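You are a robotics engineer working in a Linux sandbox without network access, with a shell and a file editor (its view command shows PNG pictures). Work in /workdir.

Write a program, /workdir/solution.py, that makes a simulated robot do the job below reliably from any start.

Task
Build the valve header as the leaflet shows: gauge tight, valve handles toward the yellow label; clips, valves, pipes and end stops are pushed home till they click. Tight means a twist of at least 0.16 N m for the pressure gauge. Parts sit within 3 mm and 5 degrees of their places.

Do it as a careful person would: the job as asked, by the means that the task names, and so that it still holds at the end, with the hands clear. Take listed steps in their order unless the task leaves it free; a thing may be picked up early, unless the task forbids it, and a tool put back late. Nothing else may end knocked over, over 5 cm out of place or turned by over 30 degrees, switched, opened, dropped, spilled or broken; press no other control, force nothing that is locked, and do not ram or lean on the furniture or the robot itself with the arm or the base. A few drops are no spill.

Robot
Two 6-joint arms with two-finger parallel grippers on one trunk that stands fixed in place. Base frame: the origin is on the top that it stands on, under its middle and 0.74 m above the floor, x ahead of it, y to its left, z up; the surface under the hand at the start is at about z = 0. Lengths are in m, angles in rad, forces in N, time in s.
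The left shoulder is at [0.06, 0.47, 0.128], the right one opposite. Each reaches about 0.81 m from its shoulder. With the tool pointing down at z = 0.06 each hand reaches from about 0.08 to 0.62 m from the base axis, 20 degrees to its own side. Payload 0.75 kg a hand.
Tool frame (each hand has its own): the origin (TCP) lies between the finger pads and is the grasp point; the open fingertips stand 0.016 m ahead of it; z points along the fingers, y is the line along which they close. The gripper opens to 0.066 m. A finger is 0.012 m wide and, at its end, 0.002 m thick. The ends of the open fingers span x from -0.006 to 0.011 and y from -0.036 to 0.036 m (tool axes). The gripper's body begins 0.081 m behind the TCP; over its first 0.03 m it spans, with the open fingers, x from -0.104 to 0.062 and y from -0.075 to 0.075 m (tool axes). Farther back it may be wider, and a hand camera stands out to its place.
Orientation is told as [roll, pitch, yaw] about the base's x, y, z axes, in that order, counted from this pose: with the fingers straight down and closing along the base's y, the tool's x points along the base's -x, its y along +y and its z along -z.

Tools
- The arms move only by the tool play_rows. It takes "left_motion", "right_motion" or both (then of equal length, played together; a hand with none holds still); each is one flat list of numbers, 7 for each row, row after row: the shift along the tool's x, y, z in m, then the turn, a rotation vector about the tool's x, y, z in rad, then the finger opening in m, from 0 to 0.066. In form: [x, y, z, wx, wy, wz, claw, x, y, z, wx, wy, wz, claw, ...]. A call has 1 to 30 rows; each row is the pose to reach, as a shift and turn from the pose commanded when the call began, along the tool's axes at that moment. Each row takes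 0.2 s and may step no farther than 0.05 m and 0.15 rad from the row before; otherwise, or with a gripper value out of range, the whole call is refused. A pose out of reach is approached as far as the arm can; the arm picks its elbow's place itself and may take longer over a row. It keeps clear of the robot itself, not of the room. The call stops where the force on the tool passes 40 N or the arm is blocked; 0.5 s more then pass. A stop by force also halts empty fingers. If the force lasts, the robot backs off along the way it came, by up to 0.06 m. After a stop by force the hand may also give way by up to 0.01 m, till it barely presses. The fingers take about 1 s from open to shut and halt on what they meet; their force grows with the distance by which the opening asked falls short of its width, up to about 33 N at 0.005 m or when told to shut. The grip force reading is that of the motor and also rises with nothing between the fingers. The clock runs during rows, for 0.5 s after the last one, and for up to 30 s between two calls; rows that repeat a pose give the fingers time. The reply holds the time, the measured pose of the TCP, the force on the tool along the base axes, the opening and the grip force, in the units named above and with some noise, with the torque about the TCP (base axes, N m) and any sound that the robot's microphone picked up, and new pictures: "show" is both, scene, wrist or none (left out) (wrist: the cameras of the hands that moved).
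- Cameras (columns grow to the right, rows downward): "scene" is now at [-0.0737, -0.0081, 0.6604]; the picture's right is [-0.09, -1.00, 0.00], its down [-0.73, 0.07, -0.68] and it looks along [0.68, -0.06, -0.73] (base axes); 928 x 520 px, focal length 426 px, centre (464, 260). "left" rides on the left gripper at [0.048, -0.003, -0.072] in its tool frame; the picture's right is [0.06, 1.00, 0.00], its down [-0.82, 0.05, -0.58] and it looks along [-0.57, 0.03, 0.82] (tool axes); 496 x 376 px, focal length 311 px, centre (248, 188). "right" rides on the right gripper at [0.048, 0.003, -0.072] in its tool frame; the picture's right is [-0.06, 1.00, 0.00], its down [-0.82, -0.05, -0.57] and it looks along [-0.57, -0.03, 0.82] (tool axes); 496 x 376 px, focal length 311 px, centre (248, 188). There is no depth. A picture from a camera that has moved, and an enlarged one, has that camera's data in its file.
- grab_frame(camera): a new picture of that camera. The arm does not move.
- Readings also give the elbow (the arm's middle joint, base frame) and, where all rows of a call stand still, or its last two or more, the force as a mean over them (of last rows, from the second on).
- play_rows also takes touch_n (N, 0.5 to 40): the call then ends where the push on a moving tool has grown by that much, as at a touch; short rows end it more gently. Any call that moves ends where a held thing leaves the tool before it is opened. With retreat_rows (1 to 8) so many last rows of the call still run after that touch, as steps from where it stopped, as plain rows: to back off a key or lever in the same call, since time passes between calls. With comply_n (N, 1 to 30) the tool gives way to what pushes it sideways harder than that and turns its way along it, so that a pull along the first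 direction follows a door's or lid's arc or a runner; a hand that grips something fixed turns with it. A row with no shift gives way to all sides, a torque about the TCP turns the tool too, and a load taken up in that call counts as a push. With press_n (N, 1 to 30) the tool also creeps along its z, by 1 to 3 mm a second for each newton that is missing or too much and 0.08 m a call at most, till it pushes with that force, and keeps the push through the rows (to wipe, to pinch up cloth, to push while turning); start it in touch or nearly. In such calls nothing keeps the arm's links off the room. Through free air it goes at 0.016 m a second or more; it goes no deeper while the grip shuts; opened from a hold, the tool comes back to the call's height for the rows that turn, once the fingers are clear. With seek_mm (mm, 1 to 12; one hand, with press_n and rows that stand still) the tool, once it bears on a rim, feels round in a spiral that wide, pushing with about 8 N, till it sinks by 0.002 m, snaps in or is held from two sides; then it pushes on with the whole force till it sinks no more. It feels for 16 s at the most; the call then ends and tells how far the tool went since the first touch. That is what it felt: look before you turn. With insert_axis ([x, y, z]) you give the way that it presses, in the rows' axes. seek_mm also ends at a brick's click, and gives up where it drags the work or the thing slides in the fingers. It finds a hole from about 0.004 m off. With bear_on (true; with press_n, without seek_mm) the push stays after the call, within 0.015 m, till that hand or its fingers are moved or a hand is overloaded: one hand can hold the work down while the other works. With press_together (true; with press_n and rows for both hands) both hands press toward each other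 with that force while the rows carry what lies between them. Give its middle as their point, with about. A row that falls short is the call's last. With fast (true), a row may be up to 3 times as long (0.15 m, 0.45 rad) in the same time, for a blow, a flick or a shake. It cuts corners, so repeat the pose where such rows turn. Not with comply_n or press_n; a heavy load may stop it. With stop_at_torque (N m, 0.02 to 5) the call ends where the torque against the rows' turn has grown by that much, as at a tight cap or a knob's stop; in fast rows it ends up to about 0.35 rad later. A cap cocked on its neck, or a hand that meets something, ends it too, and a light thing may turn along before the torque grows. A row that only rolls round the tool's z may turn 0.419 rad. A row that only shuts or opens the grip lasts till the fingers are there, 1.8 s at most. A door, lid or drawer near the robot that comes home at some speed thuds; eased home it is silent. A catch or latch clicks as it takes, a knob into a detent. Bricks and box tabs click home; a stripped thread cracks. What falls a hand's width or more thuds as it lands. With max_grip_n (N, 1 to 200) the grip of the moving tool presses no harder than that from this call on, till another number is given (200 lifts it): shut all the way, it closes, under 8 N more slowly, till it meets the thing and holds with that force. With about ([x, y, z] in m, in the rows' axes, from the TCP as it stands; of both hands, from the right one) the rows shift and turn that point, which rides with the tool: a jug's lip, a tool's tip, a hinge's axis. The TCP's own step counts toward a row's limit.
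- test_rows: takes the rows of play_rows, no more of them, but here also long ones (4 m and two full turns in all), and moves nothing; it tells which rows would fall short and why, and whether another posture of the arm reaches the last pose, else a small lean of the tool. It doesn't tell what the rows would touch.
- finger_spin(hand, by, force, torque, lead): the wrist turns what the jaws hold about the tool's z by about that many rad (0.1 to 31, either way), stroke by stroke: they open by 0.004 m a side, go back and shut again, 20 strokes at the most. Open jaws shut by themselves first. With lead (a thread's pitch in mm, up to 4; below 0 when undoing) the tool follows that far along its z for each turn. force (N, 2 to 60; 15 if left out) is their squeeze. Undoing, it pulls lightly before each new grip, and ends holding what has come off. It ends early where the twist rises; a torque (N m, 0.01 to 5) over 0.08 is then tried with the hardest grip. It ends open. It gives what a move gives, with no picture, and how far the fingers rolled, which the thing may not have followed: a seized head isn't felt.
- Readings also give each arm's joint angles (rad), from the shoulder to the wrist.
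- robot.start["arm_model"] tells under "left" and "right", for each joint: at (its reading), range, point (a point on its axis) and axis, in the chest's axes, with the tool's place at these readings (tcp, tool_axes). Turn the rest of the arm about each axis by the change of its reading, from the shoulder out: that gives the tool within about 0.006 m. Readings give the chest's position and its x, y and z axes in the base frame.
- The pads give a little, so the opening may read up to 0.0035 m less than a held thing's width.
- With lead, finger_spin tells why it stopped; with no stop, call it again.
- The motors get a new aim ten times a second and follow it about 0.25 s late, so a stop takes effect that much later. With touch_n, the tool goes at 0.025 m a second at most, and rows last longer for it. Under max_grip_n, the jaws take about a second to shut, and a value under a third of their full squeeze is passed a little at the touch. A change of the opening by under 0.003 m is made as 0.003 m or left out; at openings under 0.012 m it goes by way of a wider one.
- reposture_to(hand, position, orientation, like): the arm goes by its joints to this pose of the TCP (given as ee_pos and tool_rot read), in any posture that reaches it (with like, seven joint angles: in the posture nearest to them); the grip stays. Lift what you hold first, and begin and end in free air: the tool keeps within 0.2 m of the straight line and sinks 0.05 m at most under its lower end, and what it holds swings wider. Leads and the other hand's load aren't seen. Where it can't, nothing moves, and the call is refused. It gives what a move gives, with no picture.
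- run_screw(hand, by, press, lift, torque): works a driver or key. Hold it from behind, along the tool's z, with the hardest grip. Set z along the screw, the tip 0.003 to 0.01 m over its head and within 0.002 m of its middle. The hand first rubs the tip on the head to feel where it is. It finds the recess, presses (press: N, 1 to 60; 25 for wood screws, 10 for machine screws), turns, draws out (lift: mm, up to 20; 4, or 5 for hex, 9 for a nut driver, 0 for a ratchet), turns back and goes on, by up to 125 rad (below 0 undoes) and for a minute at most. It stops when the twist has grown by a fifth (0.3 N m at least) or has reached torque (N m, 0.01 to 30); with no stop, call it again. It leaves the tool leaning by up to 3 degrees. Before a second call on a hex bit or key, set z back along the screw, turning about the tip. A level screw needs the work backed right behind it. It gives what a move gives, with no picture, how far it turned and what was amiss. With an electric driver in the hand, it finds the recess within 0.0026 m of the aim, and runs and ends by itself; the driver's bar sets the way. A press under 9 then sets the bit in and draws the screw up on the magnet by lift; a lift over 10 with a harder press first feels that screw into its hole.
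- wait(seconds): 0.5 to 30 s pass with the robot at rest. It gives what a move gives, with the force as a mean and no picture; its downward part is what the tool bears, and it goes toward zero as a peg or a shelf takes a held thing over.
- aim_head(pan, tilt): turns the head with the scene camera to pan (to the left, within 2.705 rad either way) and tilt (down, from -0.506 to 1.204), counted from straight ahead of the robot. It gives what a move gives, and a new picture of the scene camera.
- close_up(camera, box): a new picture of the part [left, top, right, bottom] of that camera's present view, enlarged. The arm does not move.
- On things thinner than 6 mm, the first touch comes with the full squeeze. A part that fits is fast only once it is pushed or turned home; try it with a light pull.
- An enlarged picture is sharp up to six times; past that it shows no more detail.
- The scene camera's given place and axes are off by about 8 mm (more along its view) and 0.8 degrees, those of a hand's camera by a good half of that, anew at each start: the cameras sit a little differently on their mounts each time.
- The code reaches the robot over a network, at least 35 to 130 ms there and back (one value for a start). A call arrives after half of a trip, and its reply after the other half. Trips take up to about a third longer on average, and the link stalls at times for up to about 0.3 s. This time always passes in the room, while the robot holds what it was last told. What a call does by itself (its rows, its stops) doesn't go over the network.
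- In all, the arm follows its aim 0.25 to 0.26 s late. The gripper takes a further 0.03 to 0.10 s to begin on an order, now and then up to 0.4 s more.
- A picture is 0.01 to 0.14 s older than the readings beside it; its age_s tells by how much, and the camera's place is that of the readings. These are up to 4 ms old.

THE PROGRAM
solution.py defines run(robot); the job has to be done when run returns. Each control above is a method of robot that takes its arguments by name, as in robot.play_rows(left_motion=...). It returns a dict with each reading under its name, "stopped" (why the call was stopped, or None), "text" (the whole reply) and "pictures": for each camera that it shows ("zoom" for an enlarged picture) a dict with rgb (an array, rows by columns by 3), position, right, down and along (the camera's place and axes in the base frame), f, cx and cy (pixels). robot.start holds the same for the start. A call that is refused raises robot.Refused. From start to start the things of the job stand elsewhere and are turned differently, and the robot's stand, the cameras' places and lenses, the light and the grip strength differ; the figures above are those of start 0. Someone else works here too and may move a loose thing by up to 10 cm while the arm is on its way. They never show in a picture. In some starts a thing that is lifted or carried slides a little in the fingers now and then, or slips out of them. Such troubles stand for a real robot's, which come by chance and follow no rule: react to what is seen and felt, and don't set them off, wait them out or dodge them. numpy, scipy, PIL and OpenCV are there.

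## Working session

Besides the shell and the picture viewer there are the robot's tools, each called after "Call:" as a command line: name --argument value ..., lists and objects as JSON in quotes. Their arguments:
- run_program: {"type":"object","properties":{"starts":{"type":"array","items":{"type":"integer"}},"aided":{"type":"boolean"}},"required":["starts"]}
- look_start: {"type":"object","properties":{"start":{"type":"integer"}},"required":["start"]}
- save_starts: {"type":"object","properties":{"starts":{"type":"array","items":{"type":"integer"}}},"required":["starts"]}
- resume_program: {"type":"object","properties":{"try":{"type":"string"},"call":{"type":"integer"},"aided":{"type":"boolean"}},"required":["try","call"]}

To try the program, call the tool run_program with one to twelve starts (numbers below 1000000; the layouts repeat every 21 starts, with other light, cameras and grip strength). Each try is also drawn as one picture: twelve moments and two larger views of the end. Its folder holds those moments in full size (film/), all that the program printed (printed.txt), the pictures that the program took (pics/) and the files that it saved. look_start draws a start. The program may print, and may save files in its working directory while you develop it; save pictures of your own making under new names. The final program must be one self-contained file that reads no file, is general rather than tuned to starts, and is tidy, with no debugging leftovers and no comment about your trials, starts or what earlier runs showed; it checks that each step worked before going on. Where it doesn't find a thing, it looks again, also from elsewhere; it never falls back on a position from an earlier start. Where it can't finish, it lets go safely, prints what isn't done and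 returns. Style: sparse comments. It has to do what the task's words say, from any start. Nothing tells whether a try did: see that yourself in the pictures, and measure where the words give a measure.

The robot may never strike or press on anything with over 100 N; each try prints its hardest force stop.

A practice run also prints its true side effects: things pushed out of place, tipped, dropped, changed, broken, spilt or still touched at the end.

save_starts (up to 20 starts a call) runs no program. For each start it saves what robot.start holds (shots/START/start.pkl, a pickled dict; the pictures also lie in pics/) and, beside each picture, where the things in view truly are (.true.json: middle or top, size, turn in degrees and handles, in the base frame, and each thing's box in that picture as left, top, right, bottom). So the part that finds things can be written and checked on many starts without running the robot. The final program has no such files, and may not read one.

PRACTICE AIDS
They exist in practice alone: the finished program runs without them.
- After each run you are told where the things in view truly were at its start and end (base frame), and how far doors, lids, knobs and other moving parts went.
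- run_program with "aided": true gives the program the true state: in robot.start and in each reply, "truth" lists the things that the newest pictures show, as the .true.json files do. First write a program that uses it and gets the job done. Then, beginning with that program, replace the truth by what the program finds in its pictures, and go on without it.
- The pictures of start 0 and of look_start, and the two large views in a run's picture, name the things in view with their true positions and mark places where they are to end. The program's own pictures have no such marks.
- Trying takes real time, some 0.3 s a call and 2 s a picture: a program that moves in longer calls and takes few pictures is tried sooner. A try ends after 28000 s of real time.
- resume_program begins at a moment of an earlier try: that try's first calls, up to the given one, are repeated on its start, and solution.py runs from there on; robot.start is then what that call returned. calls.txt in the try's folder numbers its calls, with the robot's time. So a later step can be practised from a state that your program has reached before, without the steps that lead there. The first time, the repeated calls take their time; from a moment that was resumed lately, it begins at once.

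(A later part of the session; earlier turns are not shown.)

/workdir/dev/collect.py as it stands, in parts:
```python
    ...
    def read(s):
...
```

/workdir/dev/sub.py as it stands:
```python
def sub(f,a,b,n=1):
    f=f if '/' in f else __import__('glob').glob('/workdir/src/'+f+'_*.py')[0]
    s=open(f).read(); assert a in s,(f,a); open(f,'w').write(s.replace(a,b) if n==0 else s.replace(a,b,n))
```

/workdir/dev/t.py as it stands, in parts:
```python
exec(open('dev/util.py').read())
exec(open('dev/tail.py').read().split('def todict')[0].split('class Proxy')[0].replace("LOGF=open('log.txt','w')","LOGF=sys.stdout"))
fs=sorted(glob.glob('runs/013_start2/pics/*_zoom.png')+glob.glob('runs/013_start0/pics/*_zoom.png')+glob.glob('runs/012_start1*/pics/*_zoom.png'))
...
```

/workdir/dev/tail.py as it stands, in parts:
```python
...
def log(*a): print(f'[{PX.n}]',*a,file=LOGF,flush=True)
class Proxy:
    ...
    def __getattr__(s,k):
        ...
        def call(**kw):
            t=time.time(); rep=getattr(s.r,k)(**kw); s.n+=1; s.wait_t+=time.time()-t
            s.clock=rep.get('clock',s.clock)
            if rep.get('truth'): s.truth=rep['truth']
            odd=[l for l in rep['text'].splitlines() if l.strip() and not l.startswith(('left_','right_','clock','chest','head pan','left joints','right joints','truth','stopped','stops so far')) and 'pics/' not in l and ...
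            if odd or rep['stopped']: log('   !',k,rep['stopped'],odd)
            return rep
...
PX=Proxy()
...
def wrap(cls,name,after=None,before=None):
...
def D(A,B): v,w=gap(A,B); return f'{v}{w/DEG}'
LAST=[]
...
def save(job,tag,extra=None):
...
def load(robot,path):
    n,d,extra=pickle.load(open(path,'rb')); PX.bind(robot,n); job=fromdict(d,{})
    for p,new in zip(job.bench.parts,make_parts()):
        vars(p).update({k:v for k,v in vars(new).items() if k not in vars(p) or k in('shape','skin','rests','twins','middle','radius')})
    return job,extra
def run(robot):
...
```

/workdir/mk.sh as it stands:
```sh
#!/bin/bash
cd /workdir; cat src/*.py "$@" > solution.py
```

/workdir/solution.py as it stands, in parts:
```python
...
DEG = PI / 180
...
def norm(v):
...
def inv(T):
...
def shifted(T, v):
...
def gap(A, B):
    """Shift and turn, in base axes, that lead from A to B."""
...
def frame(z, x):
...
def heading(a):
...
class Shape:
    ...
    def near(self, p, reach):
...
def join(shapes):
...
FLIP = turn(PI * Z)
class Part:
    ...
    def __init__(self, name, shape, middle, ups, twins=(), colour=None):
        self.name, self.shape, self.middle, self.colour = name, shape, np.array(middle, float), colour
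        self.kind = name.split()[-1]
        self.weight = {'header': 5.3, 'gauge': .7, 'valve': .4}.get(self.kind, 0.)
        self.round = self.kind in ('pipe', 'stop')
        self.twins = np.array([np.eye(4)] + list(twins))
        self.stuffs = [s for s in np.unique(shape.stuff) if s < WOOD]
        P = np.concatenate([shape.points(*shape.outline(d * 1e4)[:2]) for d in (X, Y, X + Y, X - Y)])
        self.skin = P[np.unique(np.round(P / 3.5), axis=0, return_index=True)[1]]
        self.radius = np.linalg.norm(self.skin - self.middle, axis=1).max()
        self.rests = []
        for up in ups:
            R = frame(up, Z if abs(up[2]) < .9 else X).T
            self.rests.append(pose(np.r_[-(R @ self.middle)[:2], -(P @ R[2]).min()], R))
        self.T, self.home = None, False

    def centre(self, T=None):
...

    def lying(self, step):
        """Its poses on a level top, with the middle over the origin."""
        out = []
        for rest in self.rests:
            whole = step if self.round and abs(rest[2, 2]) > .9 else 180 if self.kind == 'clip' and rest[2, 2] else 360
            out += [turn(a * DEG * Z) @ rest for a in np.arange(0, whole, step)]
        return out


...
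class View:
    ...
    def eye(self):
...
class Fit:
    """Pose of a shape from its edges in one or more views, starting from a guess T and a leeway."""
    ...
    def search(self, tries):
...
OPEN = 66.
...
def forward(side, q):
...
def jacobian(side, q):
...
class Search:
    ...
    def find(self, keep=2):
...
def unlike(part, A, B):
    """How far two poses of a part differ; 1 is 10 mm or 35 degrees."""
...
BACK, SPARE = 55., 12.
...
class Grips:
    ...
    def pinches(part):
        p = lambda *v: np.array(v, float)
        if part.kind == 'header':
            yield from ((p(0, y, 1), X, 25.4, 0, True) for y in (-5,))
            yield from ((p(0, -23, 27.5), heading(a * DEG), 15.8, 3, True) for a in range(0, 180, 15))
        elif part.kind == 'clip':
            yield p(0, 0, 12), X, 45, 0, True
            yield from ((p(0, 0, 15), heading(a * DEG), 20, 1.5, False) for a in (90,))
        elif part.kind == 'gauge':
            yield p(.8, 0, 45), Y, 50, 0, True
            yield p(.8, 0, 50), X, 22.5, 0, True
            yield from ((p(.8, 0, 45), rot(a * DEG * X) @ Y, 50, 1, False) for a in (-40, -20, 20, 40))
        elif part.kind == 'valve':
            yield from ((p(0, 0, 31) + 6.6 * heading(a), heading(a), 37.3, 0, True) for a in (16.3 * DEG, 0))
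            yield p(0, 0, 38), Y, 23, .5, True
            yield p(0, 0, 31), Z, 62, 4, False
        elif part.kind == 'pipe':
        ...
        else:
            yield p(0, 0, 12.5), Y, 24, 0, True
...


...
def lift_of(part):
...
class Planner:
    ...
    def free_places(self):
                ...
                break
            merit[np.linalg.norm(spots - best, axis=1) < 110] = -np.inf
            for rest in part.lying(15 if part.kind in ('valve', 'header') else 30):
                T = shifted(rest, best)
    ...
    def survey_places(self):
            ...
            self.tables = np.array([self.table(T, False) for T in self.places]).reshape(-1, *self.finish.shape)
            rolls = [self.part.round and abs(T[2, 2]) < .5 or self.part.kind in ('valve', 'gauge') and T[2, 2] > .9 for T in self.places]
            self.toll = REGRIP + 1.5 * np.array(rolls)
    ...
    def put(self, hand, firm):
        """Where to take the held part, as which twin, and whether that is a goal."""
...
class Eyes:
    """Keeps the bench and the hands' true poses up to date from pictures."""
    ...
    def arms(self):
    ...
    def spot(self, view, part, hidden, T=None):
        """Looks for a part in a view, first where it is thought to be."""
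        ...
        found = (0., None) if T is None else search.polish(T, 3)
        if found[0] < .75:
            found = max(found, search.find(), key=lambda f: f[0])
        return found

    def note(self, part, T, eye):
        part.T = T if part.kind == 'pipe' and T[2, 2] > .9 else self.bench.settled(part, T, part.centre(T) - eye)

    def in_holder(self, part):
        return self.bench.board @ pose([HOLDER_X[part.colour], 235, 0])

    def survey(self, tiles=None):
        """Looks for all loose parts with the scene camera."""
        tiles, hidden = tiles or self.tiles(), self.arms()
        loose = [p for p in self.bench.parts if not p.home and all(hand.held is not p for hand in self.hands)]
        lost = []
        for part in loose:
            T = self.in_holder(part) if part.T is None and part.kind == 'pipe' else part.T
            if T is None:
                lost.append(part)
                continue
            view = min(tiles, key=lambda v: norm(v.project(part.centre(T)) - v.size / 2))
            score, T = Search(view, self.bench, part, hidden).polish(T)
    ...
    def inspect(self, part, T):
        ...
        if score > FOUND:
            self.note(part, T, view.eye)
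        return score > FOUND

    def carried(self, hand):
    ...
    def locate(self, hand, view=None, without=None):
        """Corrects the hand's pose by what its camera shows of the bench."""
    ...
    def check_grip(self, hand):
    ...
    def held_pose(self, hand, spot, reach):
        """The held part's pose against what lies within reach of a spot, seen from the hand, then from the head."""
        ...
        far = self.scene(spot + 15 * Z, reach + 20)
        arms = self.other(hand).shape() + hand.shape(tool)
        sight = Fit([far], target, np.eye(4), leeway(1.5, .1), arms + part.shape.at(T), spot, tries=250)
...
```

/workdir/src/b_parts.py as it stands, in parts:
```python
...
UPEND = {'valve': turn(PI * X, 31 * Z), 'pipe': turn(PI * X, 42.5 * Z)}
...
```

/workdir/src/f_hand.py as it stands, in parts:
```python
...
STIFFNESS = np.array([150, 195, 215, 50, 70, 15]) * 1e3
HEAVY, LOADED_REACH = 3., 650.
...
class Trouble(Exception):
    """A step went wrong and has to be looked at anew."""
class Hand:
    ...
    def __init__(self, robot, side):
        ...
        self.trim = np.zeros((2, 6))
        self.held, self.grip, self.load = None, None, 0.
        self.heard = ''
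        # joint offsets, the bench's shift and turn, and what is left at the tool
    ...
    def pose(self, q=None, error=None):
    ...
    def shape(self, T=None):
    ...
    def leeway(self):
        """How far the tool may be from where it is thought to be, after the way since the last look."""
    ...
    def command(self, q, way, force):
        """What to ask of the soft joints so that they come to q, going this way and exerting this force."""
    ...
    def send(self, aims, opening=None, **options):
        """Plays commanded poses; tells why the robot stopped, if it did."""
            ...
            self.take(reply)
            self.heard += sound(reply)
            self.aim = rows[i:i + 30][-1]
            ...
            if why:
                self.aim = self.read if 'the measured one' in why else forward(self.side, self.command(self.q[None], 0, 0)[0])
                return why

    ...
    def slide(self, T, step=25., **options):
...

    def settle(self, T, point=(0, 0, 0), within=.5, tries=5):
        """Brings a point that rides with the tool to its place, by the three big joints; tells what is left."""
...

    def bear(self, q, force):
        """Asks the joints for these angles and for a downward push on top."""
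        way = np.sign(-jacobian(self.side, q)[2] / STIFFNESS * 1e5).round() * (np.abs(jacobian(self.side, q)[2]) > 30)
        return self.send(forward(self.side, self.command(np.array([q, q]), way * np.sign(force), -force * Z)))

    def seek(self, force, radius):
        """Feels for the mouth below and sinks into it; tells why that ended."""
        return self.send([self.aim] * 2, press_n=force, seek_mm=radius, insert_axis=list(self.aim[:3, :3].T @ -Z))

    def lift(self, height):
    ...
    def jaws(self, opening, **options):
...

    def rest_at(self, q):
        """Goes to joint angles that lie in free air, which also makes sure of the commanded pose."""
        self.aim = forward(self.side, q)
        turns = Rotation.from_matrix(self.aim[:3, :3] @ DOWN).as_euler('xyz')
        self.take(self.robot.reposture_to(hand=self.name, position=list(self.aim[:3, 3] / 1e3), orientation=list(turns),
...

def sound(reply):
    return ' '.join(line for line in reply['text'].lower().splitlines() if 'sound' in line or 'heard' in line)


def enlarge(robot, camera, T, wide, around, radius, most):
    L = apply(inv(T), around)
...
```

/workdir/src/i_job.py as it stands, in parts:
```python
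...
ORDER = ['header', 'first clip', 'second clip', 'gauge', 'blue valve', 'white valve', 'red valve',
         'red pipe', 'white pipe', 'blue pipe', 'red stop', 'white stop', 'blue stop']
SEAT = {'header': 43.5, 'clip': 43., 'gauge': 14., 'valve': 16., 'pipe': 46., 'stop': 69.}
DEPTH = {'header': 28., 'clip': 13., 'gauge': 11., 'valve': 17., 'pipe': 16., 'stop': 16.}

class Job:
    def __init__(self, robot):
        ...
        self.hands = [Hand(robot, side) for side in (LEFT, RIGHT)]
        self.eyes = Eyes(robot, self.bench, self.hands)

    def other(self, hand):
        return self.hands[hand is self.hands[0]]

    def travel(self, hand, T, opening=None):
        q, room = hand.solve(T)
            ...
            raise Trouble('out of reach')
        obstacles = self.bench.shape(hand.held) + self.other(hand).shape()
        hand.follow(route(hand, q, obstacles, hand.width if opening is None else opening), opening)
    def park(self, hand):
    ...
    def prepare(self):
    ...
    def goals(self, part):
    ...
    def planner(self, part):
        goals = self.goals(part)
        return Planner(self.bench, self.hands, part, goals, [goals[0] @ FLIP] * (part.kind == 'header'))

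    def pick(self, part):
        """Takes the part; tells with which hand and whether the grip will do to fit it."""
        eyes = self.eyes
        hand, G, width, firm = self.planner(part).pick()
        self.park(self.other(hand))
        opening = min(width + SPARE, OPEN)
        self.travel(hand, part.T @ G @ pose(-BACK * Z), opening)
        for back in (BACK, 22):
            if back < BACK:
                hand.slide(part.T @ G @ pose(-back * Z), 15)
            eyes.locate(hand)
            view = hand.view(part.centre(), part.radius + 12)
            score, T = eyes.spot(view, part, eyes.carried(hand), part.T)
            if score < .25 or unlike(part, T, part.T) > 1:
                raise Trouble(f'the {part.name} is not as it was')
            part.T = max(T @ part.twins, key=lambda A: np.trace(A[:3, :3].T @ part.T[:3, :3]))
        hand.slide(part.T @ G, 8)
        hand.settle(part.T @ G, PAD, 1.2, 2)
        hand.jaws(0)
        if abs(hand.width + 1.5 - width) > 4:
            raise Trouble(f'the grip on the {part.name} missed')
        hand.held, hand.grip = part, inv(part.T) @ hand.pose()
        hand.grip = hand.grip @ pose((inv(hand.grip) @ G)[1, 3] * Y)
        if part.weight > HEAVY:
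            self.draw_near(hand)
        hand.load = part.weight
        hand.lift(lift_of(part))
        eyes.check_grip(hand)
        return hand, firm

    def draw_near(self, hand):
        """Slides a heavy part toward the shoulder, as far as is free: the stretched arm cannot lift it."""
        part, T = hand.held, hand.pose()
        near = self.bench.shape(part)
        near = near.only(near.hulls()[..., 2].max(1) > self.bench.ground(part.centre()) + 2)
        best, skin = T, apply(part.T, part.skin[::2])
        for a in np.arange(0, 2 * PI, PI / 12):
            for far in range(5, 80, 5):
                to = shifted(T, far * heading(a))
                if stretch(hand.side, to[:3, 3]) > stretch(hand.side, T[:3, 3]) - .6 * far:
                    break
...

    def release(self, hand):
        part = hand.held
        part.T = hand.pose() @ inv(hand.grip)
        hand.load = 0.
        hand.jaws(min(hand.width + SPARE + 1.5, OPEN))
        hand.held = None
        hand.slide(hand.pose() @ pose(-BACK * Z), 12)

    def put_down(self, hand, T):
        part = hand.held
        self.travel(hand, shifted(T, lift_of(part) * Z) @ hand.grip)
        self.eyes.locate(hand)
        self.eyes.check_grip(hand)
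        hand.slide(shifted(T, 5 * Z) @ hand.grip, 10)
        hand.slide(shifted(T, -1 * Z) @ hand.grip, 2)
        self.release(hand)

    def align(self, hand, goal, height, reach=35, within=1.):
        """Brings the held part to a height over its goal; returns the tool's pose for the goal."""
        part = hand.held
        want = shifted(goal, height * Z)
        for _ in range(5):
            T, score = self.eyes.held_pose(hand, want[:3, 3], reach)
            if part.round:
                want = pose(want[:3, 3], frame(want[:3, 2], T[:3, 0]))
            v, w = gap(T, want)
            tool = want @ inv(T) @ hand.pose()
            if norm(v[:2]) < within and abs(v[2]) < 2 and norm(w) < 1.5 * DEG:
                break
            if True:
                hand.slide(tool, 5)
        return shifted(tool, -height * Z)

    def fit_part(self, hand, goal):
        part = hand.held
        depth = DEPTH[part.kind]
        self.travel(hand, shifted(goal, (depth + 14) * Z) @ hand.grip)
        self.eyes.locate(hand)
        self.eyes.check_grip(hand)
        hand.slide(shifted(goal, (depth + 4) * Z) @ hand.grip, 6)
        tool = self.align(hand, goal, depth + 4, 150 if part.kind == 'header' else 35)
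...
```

```bash
cd /workdir; python3 - <<'E'
exec(open('dev/sub.py').read())
# parts
sub('b',"        self.T, self.home = None, False\n","        self.T, self.home, self.lead = None, False, 0.\n")
sub('b','''    def lying(self, step):
        """Its poses on a level top, with the middle over the origin."""
        out = []
        for rest in self.rests:
''','''    def lying(self, step, both_ends=False):
        """Its poses on a level top, with the middle over the origin."""
        out = []
        upended = [rest @ UPEND[self.kind] for rest in self.rests if both_ends and self.kind == 'valve']
        for rest in self.rests + upended:
''')
sub('g',"part.lying(15 if part.kind in ('valve', 'header') else 30)","part.lying(15 if part.kind in ('valve', 'header') else 30, True)")
sub('g',"and T[2, 2] > .9 for T in self.places]","and abs(T[2, 2]) > .9 for T in self.places]")
sub('g',"yield from ((p(0, 0, 31) + 6.6 * heading(a), heading(a), 37.3, 0, True) for a in (16.3 * DEG, 0))",
        "yield from ((p(0, 0, 31) + 6.6 * heading(a * DEG), heading(a * DEG), 37.3, 0, True) for a in (-16.3, 0, 16.3))")
sub('g',"yield p(0, 0, 38), Y, 23, .5, True","yield from ((p(0, 0, z), Y, 23, .5, True) for z in (24, 38))")
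# hand
s=open('src/f_hand.py').read()
i=s.index('    def settle('); j=s.index('    def bear(')
s=s[:i]+'''    def reach(self, T, step, within=1.5):
        """Slides to a pose, and once more if the joints came to rest beside it."""
        for _ in range(2):
            self.slide(T, step)
            if norm((T - self.pose())[:3, 3]) < within:
                break

'''+s[j:]
open('src/f_hand.py','w').write(s)
sub('f','''    def bear(self, q, force):
        """Asks the joints for these angles and for a downward push on top."""
        way = np.sign(-jacobian(self.side, q)[2] / STIFFNESS * 1e5).round() * (np.abs(jacobian(self.side, q)[2]) > 30)
        return self.send(forward(self.side, self.command(np.array([q, q]), way * np.sign(force), -force * Z)))
''','''    def pushing(self, force):
        """The command with which the arm, where it stands, pushes straight down with a force."""
        lever = jacobian(self.side, self.q)[2]
        way = -np.sign(lever * force) * (np.abs(lever) > 30)
        return forward(self.side, self.command(self.q[None], way, -force * Z)[0])

    def bear(self, force):
        return self.send([self.pushing(force)] * 2)
''')
sub('f','''        return self.send([self.aim] * 2, press_n=force, seek_mm=radius, insert_axis=list(self.aim[:3, :3].T @ -Z))
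''','''        if not self.send([self.aim] * 2, press_n=force, seek_mm=radius, insert_axis=list(self.aim[:3, :3].T @ -Z)):
            self.aim, self.astray = self.pushing(force), True
''')
sub('f','sinks into it; tells why that ended.','sinks into it.')
sub('f','''                self.aim = self.read if 'the measured one' in why else forward(self.side, self.command(self.q[None], 0, 0)[0])
''','''                if 'left the tool' in why:
                    self.lose()
                self.aim, self.astray = self.pushing(0), True
''')
sub('f','''    def rest_at(self, q):
        """Goes to joint angles that lie in free air, which also makes sure of the commanded pose."""
        self.aim = forward(self.side, q)
''','''    def lose(self):
        if self.held is not None:
            self.held.T = None
        self.held, self.load = None, 0.

    def rest_at(self, q):
        """Goes to joint angles that lie in free air, which also makes sure of the commanded pose."""
        self.trim[:] = 0
        q = self.command(q[None], 0, 0)[0]
        self.aim, self.astray = forward(self.side, q), False
''')
sub('f',"self.held, self.grip, self.load = None, None, 0.\n        self.heard = ''","self.held, self.grip, self.span, self.firm, self.load = None, None, 0., False, 0.\n        self.heard, self.astray = '', False")
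sub('f',"self.heard += sound(reply)","self.heard += str(reply.get('heard', ''))")
sub('f','''def sound(reply):
    return ' '.join(line for line in reply['text'].lower().splitlines() if 'sound' in line or 'heard' in line)


''','')
# eyes
sub('h','''        if found[0] < .75:
            found = max(found, search.find(), key=lambda f: f[0])
        return found
''','''        if found[0] < .75:
            found = max(found, search.find(), key=lambda f: f[0])
        return found

    def ends(self, view, part, T, hidden):
        """The pose T as the twin nearest to the known one; a valve's ends are told by its collars and handle."""
        twins = [np.eye(4), UPEND[part.kind]] if part.kind == 'valve' else part.twins
        if part.T is None:
            part.lead = 0.
        else:
            twins = [A @ B for A in twins for B in (np.eye(4), UPEND['pipe'])] if part.kind == 'pipe' else twins
            T = max(T @ np.array(twins), key=lambda A: np.trace(A[:3, :3].T @ part.T[:3, :3]))
        if part.kind != 'valve':
            return T
        others = self.bench.shape(part).near(part.centre(T), 90) + hidden
        S = leeway([1, 1, .3], [1.5, 1.5, 2])
        fits = [Fit([view], part.shape, T @ A, S, others, part.middle, tries=150) for A in twins]
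        lead = part.lead + fits[0].score - fits[1].score
        part.lead = abs(lead)
        return fits[lead < 0].T
''')
sub('h','''            self.note(part, T, view.eye)
''','''            self.note(part, self.ends(view, part, T, self.arms()), view.eye)
''')
sub('h','''    def other(self, hand):
        return self.hands[hand is self.hands[0]]

''','')
sub('h',"arms = self.other(hand).shape() + hand.shape(tool)","arms = hand.other.shape() + hand.shape(tool)")
s=open('src/i_job.py').read()
s=s.replace('''    def other(self, hand):
        return self.hands[hand is self.hands[0]]

''','').replace('self.other(hand)','hand.other').replace('''        self.eyes = Eyes(robot, self.bench, self.hands)
''','''        self.hands[0].other, self.hands[1].other = self.hands[::-1]
        self.eyes = Eyes(robot, self.bench, self.hands)
        self.failed = []
''')
s=s.replace("DEPTH = {'header': 28., 'clip': 13., 'gauge': 11., 'valve': 17., 'pipe': 16., 'stop': 16.}","DEPTH = {'header': 26., 'clip': 9., 'gauge': 11., 'valve': 17., 'pipe': 16., 'stop': 16.}\nHOVER = 6.")
s=s.replace("[goals[0] @ FLIP] * (part.kind == 'header'))","[goals[0] @ FLIP] * (part.kind == 'header'), self.failed)")
i=s.index('    def pick(self, part)'); j=s.index('    def draw_near(')
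s=s[:i]+'''    def pick(self, part):
        """Takes the part with the grip that the plan for it begins with."""
        hand, G, width, hand.firm = self.planner(part).pick()
        self.park(hand.other)
        self.failed.append((hand.side, part.T @ G))
        self.grasp(hand, part, G, width)
        if part.weight > HEAVY:
            self.draw_near(hand)
        hand.load = part.weight
        hand.lift(lift_of(part))
        self.check_hold(hand)
        self.failed.pop()
        return hand

    def grasp(self, hand, part, G, width):
        eyes = self.eyes
        self.travel(hand, part.T @ G @ pose(-BACK * Z), min(width + SPARE, OPEN))
        for back in (BACK, 22):
            if back < BACK:
                hand.slide(part.T @ G @ pose(-back * Z), 15)
            eyes.locate(hand, without=part)
            view = hand.view(part.centre(), part.radius + 12)
            score, T = eyes.spot(view, part, eyes.carried(hand), part.T)
            if score < .25:
                raise Trouble(f'the {part.name} is not to be seen')
            before, part.T = part.T, eyes.ends(view, part, T, eyes.carried(hand))
            if unlike(part, before, part.T) > 1:
                raise Trouble(f'the {part.name} does not lie as thought')
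        hand.reach(part.T @ G, 8, 2)
        hand.jaws(0)
        if abs(hand.width + 1.2 - width) > 3.5:
            raise Trouble(f'the grip on the {part.name} missed')
        hand.held, hand.grip, hand.span = part, inv(part.T) @ hand.pose(), hand.width
        hand.grip = hand.grip @ pose((inv(hand.grip) @ G)[1, 3] * Y)

    def check_hold(self, hand):
        if hand.width < hand.span - 8:
            hand.lose()
        if hand.held is None:
            raise Trouble('it slipped out of the fingers')
        self.eyes.check_grip(hand)

'''+s[j:]
i=s.index('    def release(')
s=s[:i]+'''    def release(self, hand):
        part = hand.held
        part.T = hand.pose() @ inv(hand.grip)
        hand.held, hand.load = None, 0.
        hand.jaws(min(hand.width + SPARE + 1.5, OPEN))
        self.withdraw(hand)

    def withdraw(self, hand):
        hand.slide(hand.pose() @ pose(-BACK * Z), 10)
        if hand.astray:
            hand.rest_at(hand.q)

    def bring_over(self, hand, T):
        self.travel(hand, T @ hand.grip)
        self.check_hold(hand)
        self.eyes.locate(hand)

    def put_down(self, hand, T):
        self.bring_over(hand, shifted(T, lift_of(hand.held) * Z))
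        hand.slide(shifted(T, 6 * Z) @ hand.grip, 10)
        hand.slide(shifted(T, -3 * Z) @ hand.grip, 1.5, learn=False)
        hand.bear(0)
        self.release(hand)

    def align(self, hand, goal, height):
        """Brings the held part to a height over its goal; returns the tool's pose for the goal."""
        part = hand.held
        want = shifted(goal, height * Z)
        tool = want @ hand.grip
        for _ in range(3):
            hand.slide(tool, 6)
            T, _ = self.eyes.held_pose(hand, want[:3, 3], 150 if part.kind == 'header' else 35)
            if part.round:
                want = pose(want[:3, 3], frame(want[:3, 2], T[:3, 0]))
            v, w = gap(T, want)
            tool = want @ inv(T) @ hand.pose()
            if norm(v[:2]) < 1.3 and abs(v[2]) < 3 and norm(w) < 1.5 * DEG:
                break
        return shifted(tool, -height * Z)

    def enter(self, hand, goal):
        """Lowers the held part into its seat, feeling for it if it lands on the rim; returns the tool's pose there."""
        depth = DEPTH[hand.held.kind]
        self.bring_over(hand, shifted(goal, (depth + HOVER + 10) * Z))
        for _ in range(3):
            tool = self.align(hand, goal, depth + HOVER)
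            height = lambda: (hand.pose() - tool)[2, 3]
            hand.slide(shifted(tool, (depth + 3) * Z), 1.5)
            hand.slide(shifted(tool, (depth - 9) * Z), 1.5, learn=False)
            if height() > depth - 4:
                hand.seek(8, 4)
            if height() < depth - 3:
                hand.slide(shifted(hand.pose(), -(height() + 1) * Z), 2.5, learn=False)
                if height() < 6:
                    return tool
            hand.slide(shifted(hand.pose(), (depth + HOVER + 4 - height()) * Z), 4)
            self.check_hold(hand)
        raise Trouble('it does not go in')

    def push(self, hand, lowest):
        """Pushes down ever harder till something snaps, or till the tool has sunk too far."""
        for force in (10, 16, 21, 25, 28):
            if 'snap' in hand.heard or hand.pose()[2, 3] < lowest or hand.bear(force):
                break
        hand.bear(0)
        return 'snap' in hand.heard

    def fit_part(self, hand, goal):
        part = hand.held
        hand.heard = ''
        tool = self.enter(hand, goal)
        part.home = part.kind in ('header', 'gauge') or self.push(hand, tool[2, 3] - 4)
        self.release(hand)
        part.T = goal

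    def install(self, part):
        for _ in range(5):
            hand = self.pick(part)
            T, twin, final = self.planner(part).put(hand, hand.firm)
            hand.grip = twin @ hand.grip
            if final:
                return self.fit_part(hand, T)
            self.put_down(hand, T)
'''
open('src/i_job.py','w').write(s)
t=open('dev/tail.py').read()
import re
t=re.sub(r"wrap\(Hand,'settle'.*\n","",t)
t=re.sub(r"wrap\(Hand,'bear'.*\n","""wrap(Hand,'bear',lambda r,b,s,f:log('    bear',f,D(b,s.pose()),'F',s.force,s.heard),lambda s,f:s.pose())
wrap(Hand,'seek',lambda r,b,s,*a:log('    seek',D(b[0],s.pose()),'F',s.force,'%.0fs'%(PX.clock-b[1])),lambda s,*a:(s.pose(),PX.clock))
wrap(Eyes,'ends',lambda r,b,s,v,p,*a:p.kind=='valve' and log('  ends',p.name,'%.2f %.2f lead %.2f'%(LAST[-2].score,LAST[-1].score,p.lead),r[:3,2]*10))
""",t)
t=t.replace("    return job,extra","    job.hands[0].other,job.hands[1].other=job.hands[::-1]\n    for o,new in zip([job]+job.hands,[{'failed':[]}]+[dict(astray=False,span=h.width,firm=True) for h in job.hands]): vars(o).update({k:v for k,v in new.items() if k not in vars(o)})\n    return job,extra")
t=t.replace("log('   !',k,rep['stopped'],odd)","log('   !',k,(rep['stopped'] or '')[:110],odd)")
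open('dev/tail.py','w').write(t)
E
cat > dev/x.py <<'E'
def main(robot):
    job=Job(robot); job.prepare(); save(job,'prepared')
    for n in ORDER[:4]:
        job.install(job.bench[n]); save(job,n)
E
./mk.sh dev/tail.py dev/x.py; python3 -c "import py_compile;py_compile.compile('solution.py')"; cat dev/layout.py
```

```text
exec(open("/workdir/dev/util.py").read())
class FakeRobot:
    def __init__(s,st): s.start=pickle.load(open(f'/workdir/shots/{st}/start.pkl','rb'))
def alltruth(st):
    out={}
    for k in (st,st+21):
        if k<40:
            for c in ('scene','left','right'):
                for t in json.load(open(f'/workdir/shots/{k}/pics/000_{c}.true.json'))['things']:
                    out[t['name'],round(t['centre'][0],2) if 'clip' in t['name'] else 0,round(t['centre'][1],1) if 'clip' in t['name'] else 0]=t
    return list(out.values())
def bench_of(st):
    b=Bench(); tr=alltruth(st); get=lambda n:[t for t in tr if n in t['name']]
    C=lambda t:np.array(t['centre'])*1e3
    my=C(get('header mount')[0])[1]; M=b.board=b.mount=pose([425,my,14]); t=get('leaflet')[0]
    b.clutter=[TRAY.at(M@pose([-125,445,-14])),LEAFLET.at(pose(C(t)*[1,1,0],rot(Z*(t['yaw']-90)*DEG)))]
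    clips=get('clip')
    for p in b.parts:
        t=clips.pop() if p.kind=='clip' and clips else ([x for x in get(p.kind) if (p.colour or '') in x['name'] and (p.kind!='header' or 'brass' in x['name'])]+[None])[0]
        if t is None or (p.kind=='clip' and 'clip' not in t['name']): print('missing',st,p.name); continue
        yaw,tilt=t['yaw']*DEG,t['tilt']*DEG; R=rot(Z*yaw)
        if p.kind=='header': R=rot(Z*(yaw-PI/2)); mid=[0,-9,8.5]
        elif p.kind=='clip': R=rot(Z*(yaw+PI/2)); mid=[0,0,9.5]
        elif p.kind=='pipe': mid=[0,0,42.5]
        elif p.kind=='stop': R=R@rot(X*tilt); mid=[0,0,11]
        elif p.kind=='gauge': mid=[0,0,35]; R=frame(heading(yaw-PI/2),-Z) if t['tilt']>45 else rot(Z*(yaw-PI/2))
        else:
            mid=[6.6,0,31]; R=rot(Z*(yaw-PI/2))
            if t['tilt']>45:
                a=heading(yaw+PI/2); a=a*np.sin(tilt)+Z*abs(np.cos(tilt))*np.sign(a[0]); R=frame(a,heading(yaw)-.29*Z)
        p.T=pose(C(t)-R@mid,R)
        if p.kind!='pipe': p.T=b.settled(p,p.T,-Z)
    return b
def goals_of(b,p):
    H=b.mount@pose([0,0,41]); extra=[]
    if p.kind=='header': return [H],[H@FLIP]
    if p.kind=='clip': return [b.mount@pose([0,y,43]) for y in (-SADDLE_Y,SADDLE_Y) if not any(c.home and abs(c.T[1,3]-b.mount[1,3]-y)<9 for c in b.parts if c.kind=='clip')],[]
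    if p.kind=='gauge': return [H@pose([0,STUD_Y,20],rot(Z*a*DEG)) for a in range(0,360,15)],[]
    return [H@pose([0,SPIGOT_Y[p.colour],{'valve':16,'pipe':62,'stop':133}[p.kind]])],[]
ORDER=['header','first clip','second clip','gauge','blue valve','white valve','red valve','red pipe','white pipe','blue pipe','red stop','white stop','blue stop']
if __name__=='__main__':
  for st in map(int,sys.argv[1:]):
    b=bench_of(st); hands=[Hand(FakeRobot(st),s) for s in (LEFT,RIGHT)]; line=f'{st} my{b.mount[1,3]:.0f}'; t0=time.time()
    for h in hands: h.q=h.solve(pose([350,-540*h.side,270],DOWN))[0]
    for n in ORDER:
        p=b[n]; gs,ex=goals_of(b,p); line+=' |'+(n[0]+n.split()[-1][0] if ' ' in n else n[:2])
        try:
            if p.T is None: raise Trouble('?')
            for k in range(5):
                pl=Planner(b,hands,p,gs,ex); h,G,w,firm=pl.pick()
                if k==0: line+=f' {pl.total:.0f}:'
                h.q=route(h,h.solve(p.T@G@pose(-BACK*Z))[0],b.shape(),w+SPARE)[-1]
                h.grip,h.width,h.held=G,w,p; h.q=h.solve(shifted(p.T@G,Z*lift_of(p)))[0]
                T,done=pl.put(h,firm); line+=f'{h.name[0]}{w:.0f}'+('' if done else '>')
                route(h,h.solve(shifted(T@G,Z*lift_of(p)))[0],b.shape(p),w)
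                p.T=T; h.held=None; h.q=h.solve(T@G@pose(-BACK*Z))[0]
                if done: break
        except Trouble as e: line+=' FAIL('+str(e)[:9]+')'; h.held=None
        p.T=gs[0] if p.kind!='clip' or not done else p.T; p.home=True
    print(line,f'{time.time()-t0:.0f}s',flush=True)
```

Call:
run_program --starts '[0,7,1,9]' --aided true

```text
start 0: the program ran to its end; ended at 69 s after 37 calls; force stops 0; side effects: none; picture: runs/030_start0/film.png
truly, at the start (base frame, m): brass header middle [0.575, 0.041, 0.039], turned 90.0 degrees; saddle clip middle [0.558, -0.192, 0.024], turned -107.0 degrees; saddle clip middle [0.611, 0.258, 0.024], turned -19.0 degrees; pressure gauge middle [0.6, 0.36, 0.049], turned 90.0 degrees; red push-fit valve middle [0.599, -0.235, 0.024], turned 164.0 degrees; white push-fit valve middle [0.632, -0.054, 0.024], turned 69.0 degrees; blue push-fit valve middle [0.293, -0.196, 0.01], turned 173.0 degrees; red pipe length middle [0.52, 0.285, 0.057], turned 90.0 degrees; white pipe length middle [0.445, 0.285, 0.057], turned 90.0 degrees; blue pipe length middle [0.37, 0.285, 0.057], turned 90.0 degrees; red end stop middle [0.478, -0.335, 0.011], turned 102.0 degrees; white end stop middle [0.522, 0.369, 0.025], turned 15.0 degrees; blue end stop middle [0.482, -0.27, 0.025], turned -21.0 degrees; leaflet middle [0.168, -0.022, 0.133], turned 92.0 degrees; header mount middle [0.425, 0.05, 0.042], turned 90.0 degrees; valve header board middle [0.485, 0.05, 0.016], turned 90.0 degrees
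truly, at the end (base frame, m): brass header middle [0.575, 0.041, 0.039], turned 90.0 degrees; saddle clip middle [0.558, -0.192, 0.024], turned -107.0 degrees; saddle clip middle [0.611, 0.258, 0.024], turned -19.0 degrees; pressure gauge middle [0.6, 0.36, 0.049], turned 90.0 degrees; red push-fit valve middle [0.599, -0.235, 0.024], turned 164.0 degrees; white push-fit valve middle [0.632, -0.054, 0.024], turned 69.0 degrees; blue push-fit valve middle [0.293, -0.196, 0.01], turned 173.0 degrees; white pipe length middle [0.445, 0.285, 0.057], turned 90.0 degrees; blue pipe length middle [0.37, 0.285, 0.057], turned 90.0 degrees; red end stop middle [0.478, -0.335, 0.011], turned 102.0 degrees; blue end stop middle [0.482, -0.27, 0.025], turned -21.0 degrees; valve header board middle [0.485, 0.05, 0.016], turned 90.0 degrees; header mount middle [0.425, 0.05, 0.042], turned 90.0 degrees; leaflet middle [0.168, -0.022, 0.133], turned 92.0 degrees
Traceback (most recent call last):
  File "solution.py", line 1875, in run
    try: main(robot)
         ~~~~^^^^^^^
  File "solution.py", line 1881, in main
    job.install(job.bench[n]); save(job,n)
    ~~~~~~~~~~~^^^^^^^^^^^^^^
  File "solution.py", line 1767, in install
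    hand = self.pick(part)
  File "solution.py", line 1634, in pick
    self.grasp(hand, part, G, width)
    ~~~~~~~~~~^^^^^^^^^^^^^^^^^^^^^^
  File "solution.py", line 1656, in grasp
    raise Trouble(f'the {part.name} does not lie as thought')
<run_path>.Trouble: the header does not lie as thought

start 7: the program ran to its end; ended at 63 s after 37 calls; force stops 0; side effects: none; picture: runs/030_start7/film.png
truly, at the start (base frame, m): brass header middle [0.575, 0.041, 0.039], turned 90.0 degrees; saddle clip middle [0.631, 0.023, 0.024], turned -148.0 degrees; saddle clip middle [0.542, 0.342, 0.024], turned -68.0 degrees; pressure gauge middle [0.6, 0.36, 0.049], turned 90.0 degrees; red push-fit valve middle [0.522, -0.081, 0.024], turned 134.0 degrees; white push-fit valve middle [0.462, -0.255, 0.024], turned -157.0 degrees; blue push-fit valve middle [0.329, -0.136, 0.024], turned -170.0 degrees; red pipe length middle [0.52, 0.285, 0.057], turned 90.0 degrees; white pipe length middle [0.445, 0.285, 0.057], turned 90.0 degrees; blue pipe length middle [0.37, 0.285, 0.057], turned 90.0 degrees; red end stop middle [0.368, -0.379, 0.012], turned 167.0 degrees; white end stop middle [0.47, 0.389, 0.025], turned -104.0 degrees; blue end stop middle [0.344, -0.357, 0.011], turned -168.0 degrees; leaflet middle [0.19, 0.029, 0.133], turned 89.0 degrees; header mount middle [0.425, 0.05, 0.042], turned 90.0 degrees; valve header board middle [0.485, 0.05, 0.016], turned 90.0 degrees
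truly, at the end (base frame, m): brass header middle [0.586, 0.112, 0.039], turned 90.0 degrees; saddle clip middle [0.631, 0.023, 0.024], turned -147.0 degrees; pressure gauge middle [0.6, 0.36, 0.049], turned 90.0 degrees; red push-fit valve middle [0.522, -0.081, 0.024], turned 134.0 degrees; white push-fit valve middle [0.462, -0.255, 0.024], turned -157.0 degrees; blue push-fit valve middle [0.329, -0.136, 0.024], turned -170.0 degrees; red pipe length middle [0.52, 0.285, 0.057], turned 90.0 degrees; white pipe length middle [0.445, 0.285, 0.057], turned 90.0 degrees; blue pipe length middle [0.37, 0.285, 0.057], turned 90.0 degrees; red end stop middle [0.368, -0.379, 0.012], turned 167.0 degrees; white end stop middle [0.47, 0.389, 0.025], turned -103.0 degrees; blue end stop middle [0.344, -0.357, 0.011], turned -168.0 degrees; valve header board middle [0.485, 0.05, 0.016], turned 90.0 degrees; header mount middle [0.425, 0.05, 0.042], turned 90.0 degrees; leaflet middle [0.19, 0.029, 0.133], turned 89.0 degrees
Traceback (most recent call last):
  File "solution.py", line 1875, in run
    try: main(robot)
         ~~~~^^^^^^^
  File "solution.py", line 1881, in main
    job.install(job.bench[n]); save(job,n)
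    ~~~~~~~~~~~^^^^^^^^^^^^^^
  File "solution.py", line 1767, in install
    hand = self.pick(part)
  File "solution.py", line 1634, in pick
    self.grasp(hand, part, G, width)
    ~~~~~~~~~~^^^^^^^^^^^^^^^^^^^^^^
  File "solution.py", line 1656, in grasp
    raise Trouble(f'the {part.name} does not lie as thought')
<run_path>.Trouble: the header does not lie as thought

start 1: the program ran to its end; ended at 10 s after 18 calls; force stops 0; side effects: none; picture: runs/030_start1/film.png
truly, at the start (base frame, m): brass header middle [0.598, -0.046, 0.037], turned -62.0 degrees; saddle clip middle [0.577, -0.353, 0.024], turned -30.0 degrees; saddle clip middle [0.592, 0.163, 0.024], turned -121.0 degrees; pressure gauge middle [0.608, 0.233, 0.025], turned -43.0 degrees; red push-fit valve middle [0.545, -0.236, 0.024], turned -165.0 degrees; white push-fit valve middle [0.508, -0.343, 0.024], turned 70.0 degrees; blue push-fit valve middle [0.312, -0.276, 0.021], turned -145.0 degrees; red pipe length middle [0.52, 0.185, 0.057], turned 90.0 degrees; white pipe length middle [0.445, 0.185, 0.057], turned 90.0 degrees; blue pipe length middle [0.37, 0.185, 0.057], turned 90.0 degrees; red end stop middle [0.458, -0.373, 0.025], turned -87.0 degrees; white end stop middle [0.485, 0.283, 0.025], turned 134.0 degrees; blue end stop middle [0.435, -0.433, 0.011], turned 125.0 degrees; header mount middle [0.425, -0.05, 0.042], turned 90.0 degrees; leaflet middle [0.199, -0.009, 0.133], turned 92.0 degrees; valve header board middle [0.485, -0.05, 0.016], turned 90.0 degrees
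truly, at the end (base frame, m): brass header middle [0.598, -0.046, 0.037], turned -62.0 degrees; saddle clip middle [0.577, -0.353, 0.024], turned -30.0 degrees; saddle clip middle [0.592, 0.163, 0.024], turned -121.0 degrees; pressure gauge middle [0.608, 0.233, 0.025], turned -43.0 degrees; red push-fit valve middle [0.545, -0.236, 0.024], turned -165.0 degrees; white push-fit valve middle [0.508, -0.343, 0.024], turned 70.0 degrees; blue push-fit valve middle [0.312, -0.276, 0.021], turned -145.0 degrees; red pipe length middle [0.52, 0.185, 0.057], turned 90.0 degrees; white pipe length middle [0.445, 0.185, 0.057], turned 90.0 degrees; blue pipe length middle [0.37, 0.185, 0.057], turned 90.0 degrees; red end stop middle [0.458, -0.373, 0.025], turned -87.0 degrees; white end stop middle [0.485, 0.283, 0.025], turned 134.0 degrees; blue end stop middle [0.435, -0.433, 0.011], turned 125.0 degrees; scrap tray middle [0.3, 0.395, 0.013], turned 90.0 degrees
Traceback (most recent call last):
  File "solution.py", line 1875, in run
    try: main(robot)
         ~~~~^^^^^^^
  File "solution.py", line 1879, in main
    job=Job(robot); job.prepare(); save(job,'prepared')
                    ~~~~~~~~~~~^^
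  File "solution.py", line 1600, in prepare
    self.eyes.find_bench()
    ~~~~~~~~~~~~~~~~~~~~^^
  File "solution.py", line 1812, in g
    r=f(*a,**k)
  File "solution.py", line 1414, in find_bench
    raise Trouble('the mount is not to be seen')
<run_path>.Trouble: the mount is not to be seen

start 9: the program ran to its end; ended at 152 s after 95 calls; force stops 0; side effects: none; picture: runs/030_start9/film.png
truly, at the start (base frame, m): brass header middle [0.575, 0.041, 0.039], turned 90.0 degrees; saddle clip middle [0.629, -0.025, 0.024], turned 75.0 degrees; saddle clip middle [0.52, 0.179, 0.024], turned -150.0 degrees; pressure gauge middle [0.57, 0.3, 0.025], turned 107.0 degrees; red push-fit valve middle [0.621, -0.248, 0.024], turned -136.0 degrees; white push-fit valve middle [0.466, -0.235, 0.024], turned -63.0 degrees; blue push-fit valve middle [0.364, -0.211, 0.024], turned 75.0 degrees; red pipe length middle [0.52, 0.285, 0.057], turned 90.0 degrees; white pipe length middle [0.445, 0.285, 0.057], turned 90.0 degrees; blue pipe length middle [0.37, 0.285, 0.057], turned 90.0 degrees; red end stop middle [0.677, -0.085, 0.011], turned 165.0 degrees; white end stop middle [0.497, 0.422, 0.011], turned -18.0 degrees; blue end stop middle [0.487, -0.314, 0.011], turned -172.0 degrees; leaflet middle [0.175, 0.009, 0.133], turned 89.0 degrees; header mount middle [0.425, 0.05, 0.042], turned 90.0 degrees; valve header board middle [0.485, 0.05, 0.016], turned 90.0 degrees
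truly, at the end (base frame, m): brass header middle [0.424, 0.042, 0.066], turned 90.0 degrees; saddle clip middle [0.629, -0.025, 0.024], turned 75.0 degrees; saddle clip middle [0.424, 0.176, 0.068], turned -90.0 degrees; pressure gauge middle [0.57, 0.3, 0.025], turned 107.0 degrees; red push-fit valve middle [0.621, -0.248, 0.024], turned -136.0 degrees; white push-fit valve middle [0.466, -0.235, 0.024], turned -63.0 degrees; blue push-fit valve middle [0.364, -0.211, 0.024], turned 75.0 degrees; red pipe length middle [0.52, 0.285, 0.057], turned 90.0 degrees; white pipe length middle [0.445, 0.285, 0.057], turned 90.0 degrees; blue pipe length middle [0.37, 0.285, 0.057], turned 90.0 degrees; red end stop middle [0.677, -0.085, 0.011], turned 165.0 degrees; white end stop middle [0.497, 0.422, 0.011], turned -18.0 degrees; blue end stop middle [0.487, -0.314, 0.011], turned -172.0 degrees; valve header board middle [0.485, 0.05, 0.016], turned 90.0 degrees; header mount middle [0.424, 0.051, 0.042], turned 90.0 degrees; scrap tray middle [0.3, 0.495, 0.013], turned 90.0 degrees
Traceback (most recent call last):
  File "solution.py", line 1875, in run
    try: main(robot)
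         ~~~~^^^^^^^
  File "solution.py", line 1881, in main
    job.install(job.bench[n]); save(job,n)
    ~~~~~~~~~~~^^^^^^^^^^^^^^
  File "solution.py", line 1767, in install
    hand = self.pick(part)
  File "solution.py", line 1634, in pick
    self.grasp(hand, part, G, width)
    ~~~~~~~~~~^^^^^^^^^^^^^^^^^^^^^^
  File "solution.py", line 1656, in grasp
    raise Trouble(f'the {part.name} does not lie as thought')
<run_path>.Trouble: the second clip does not lie as thought
```

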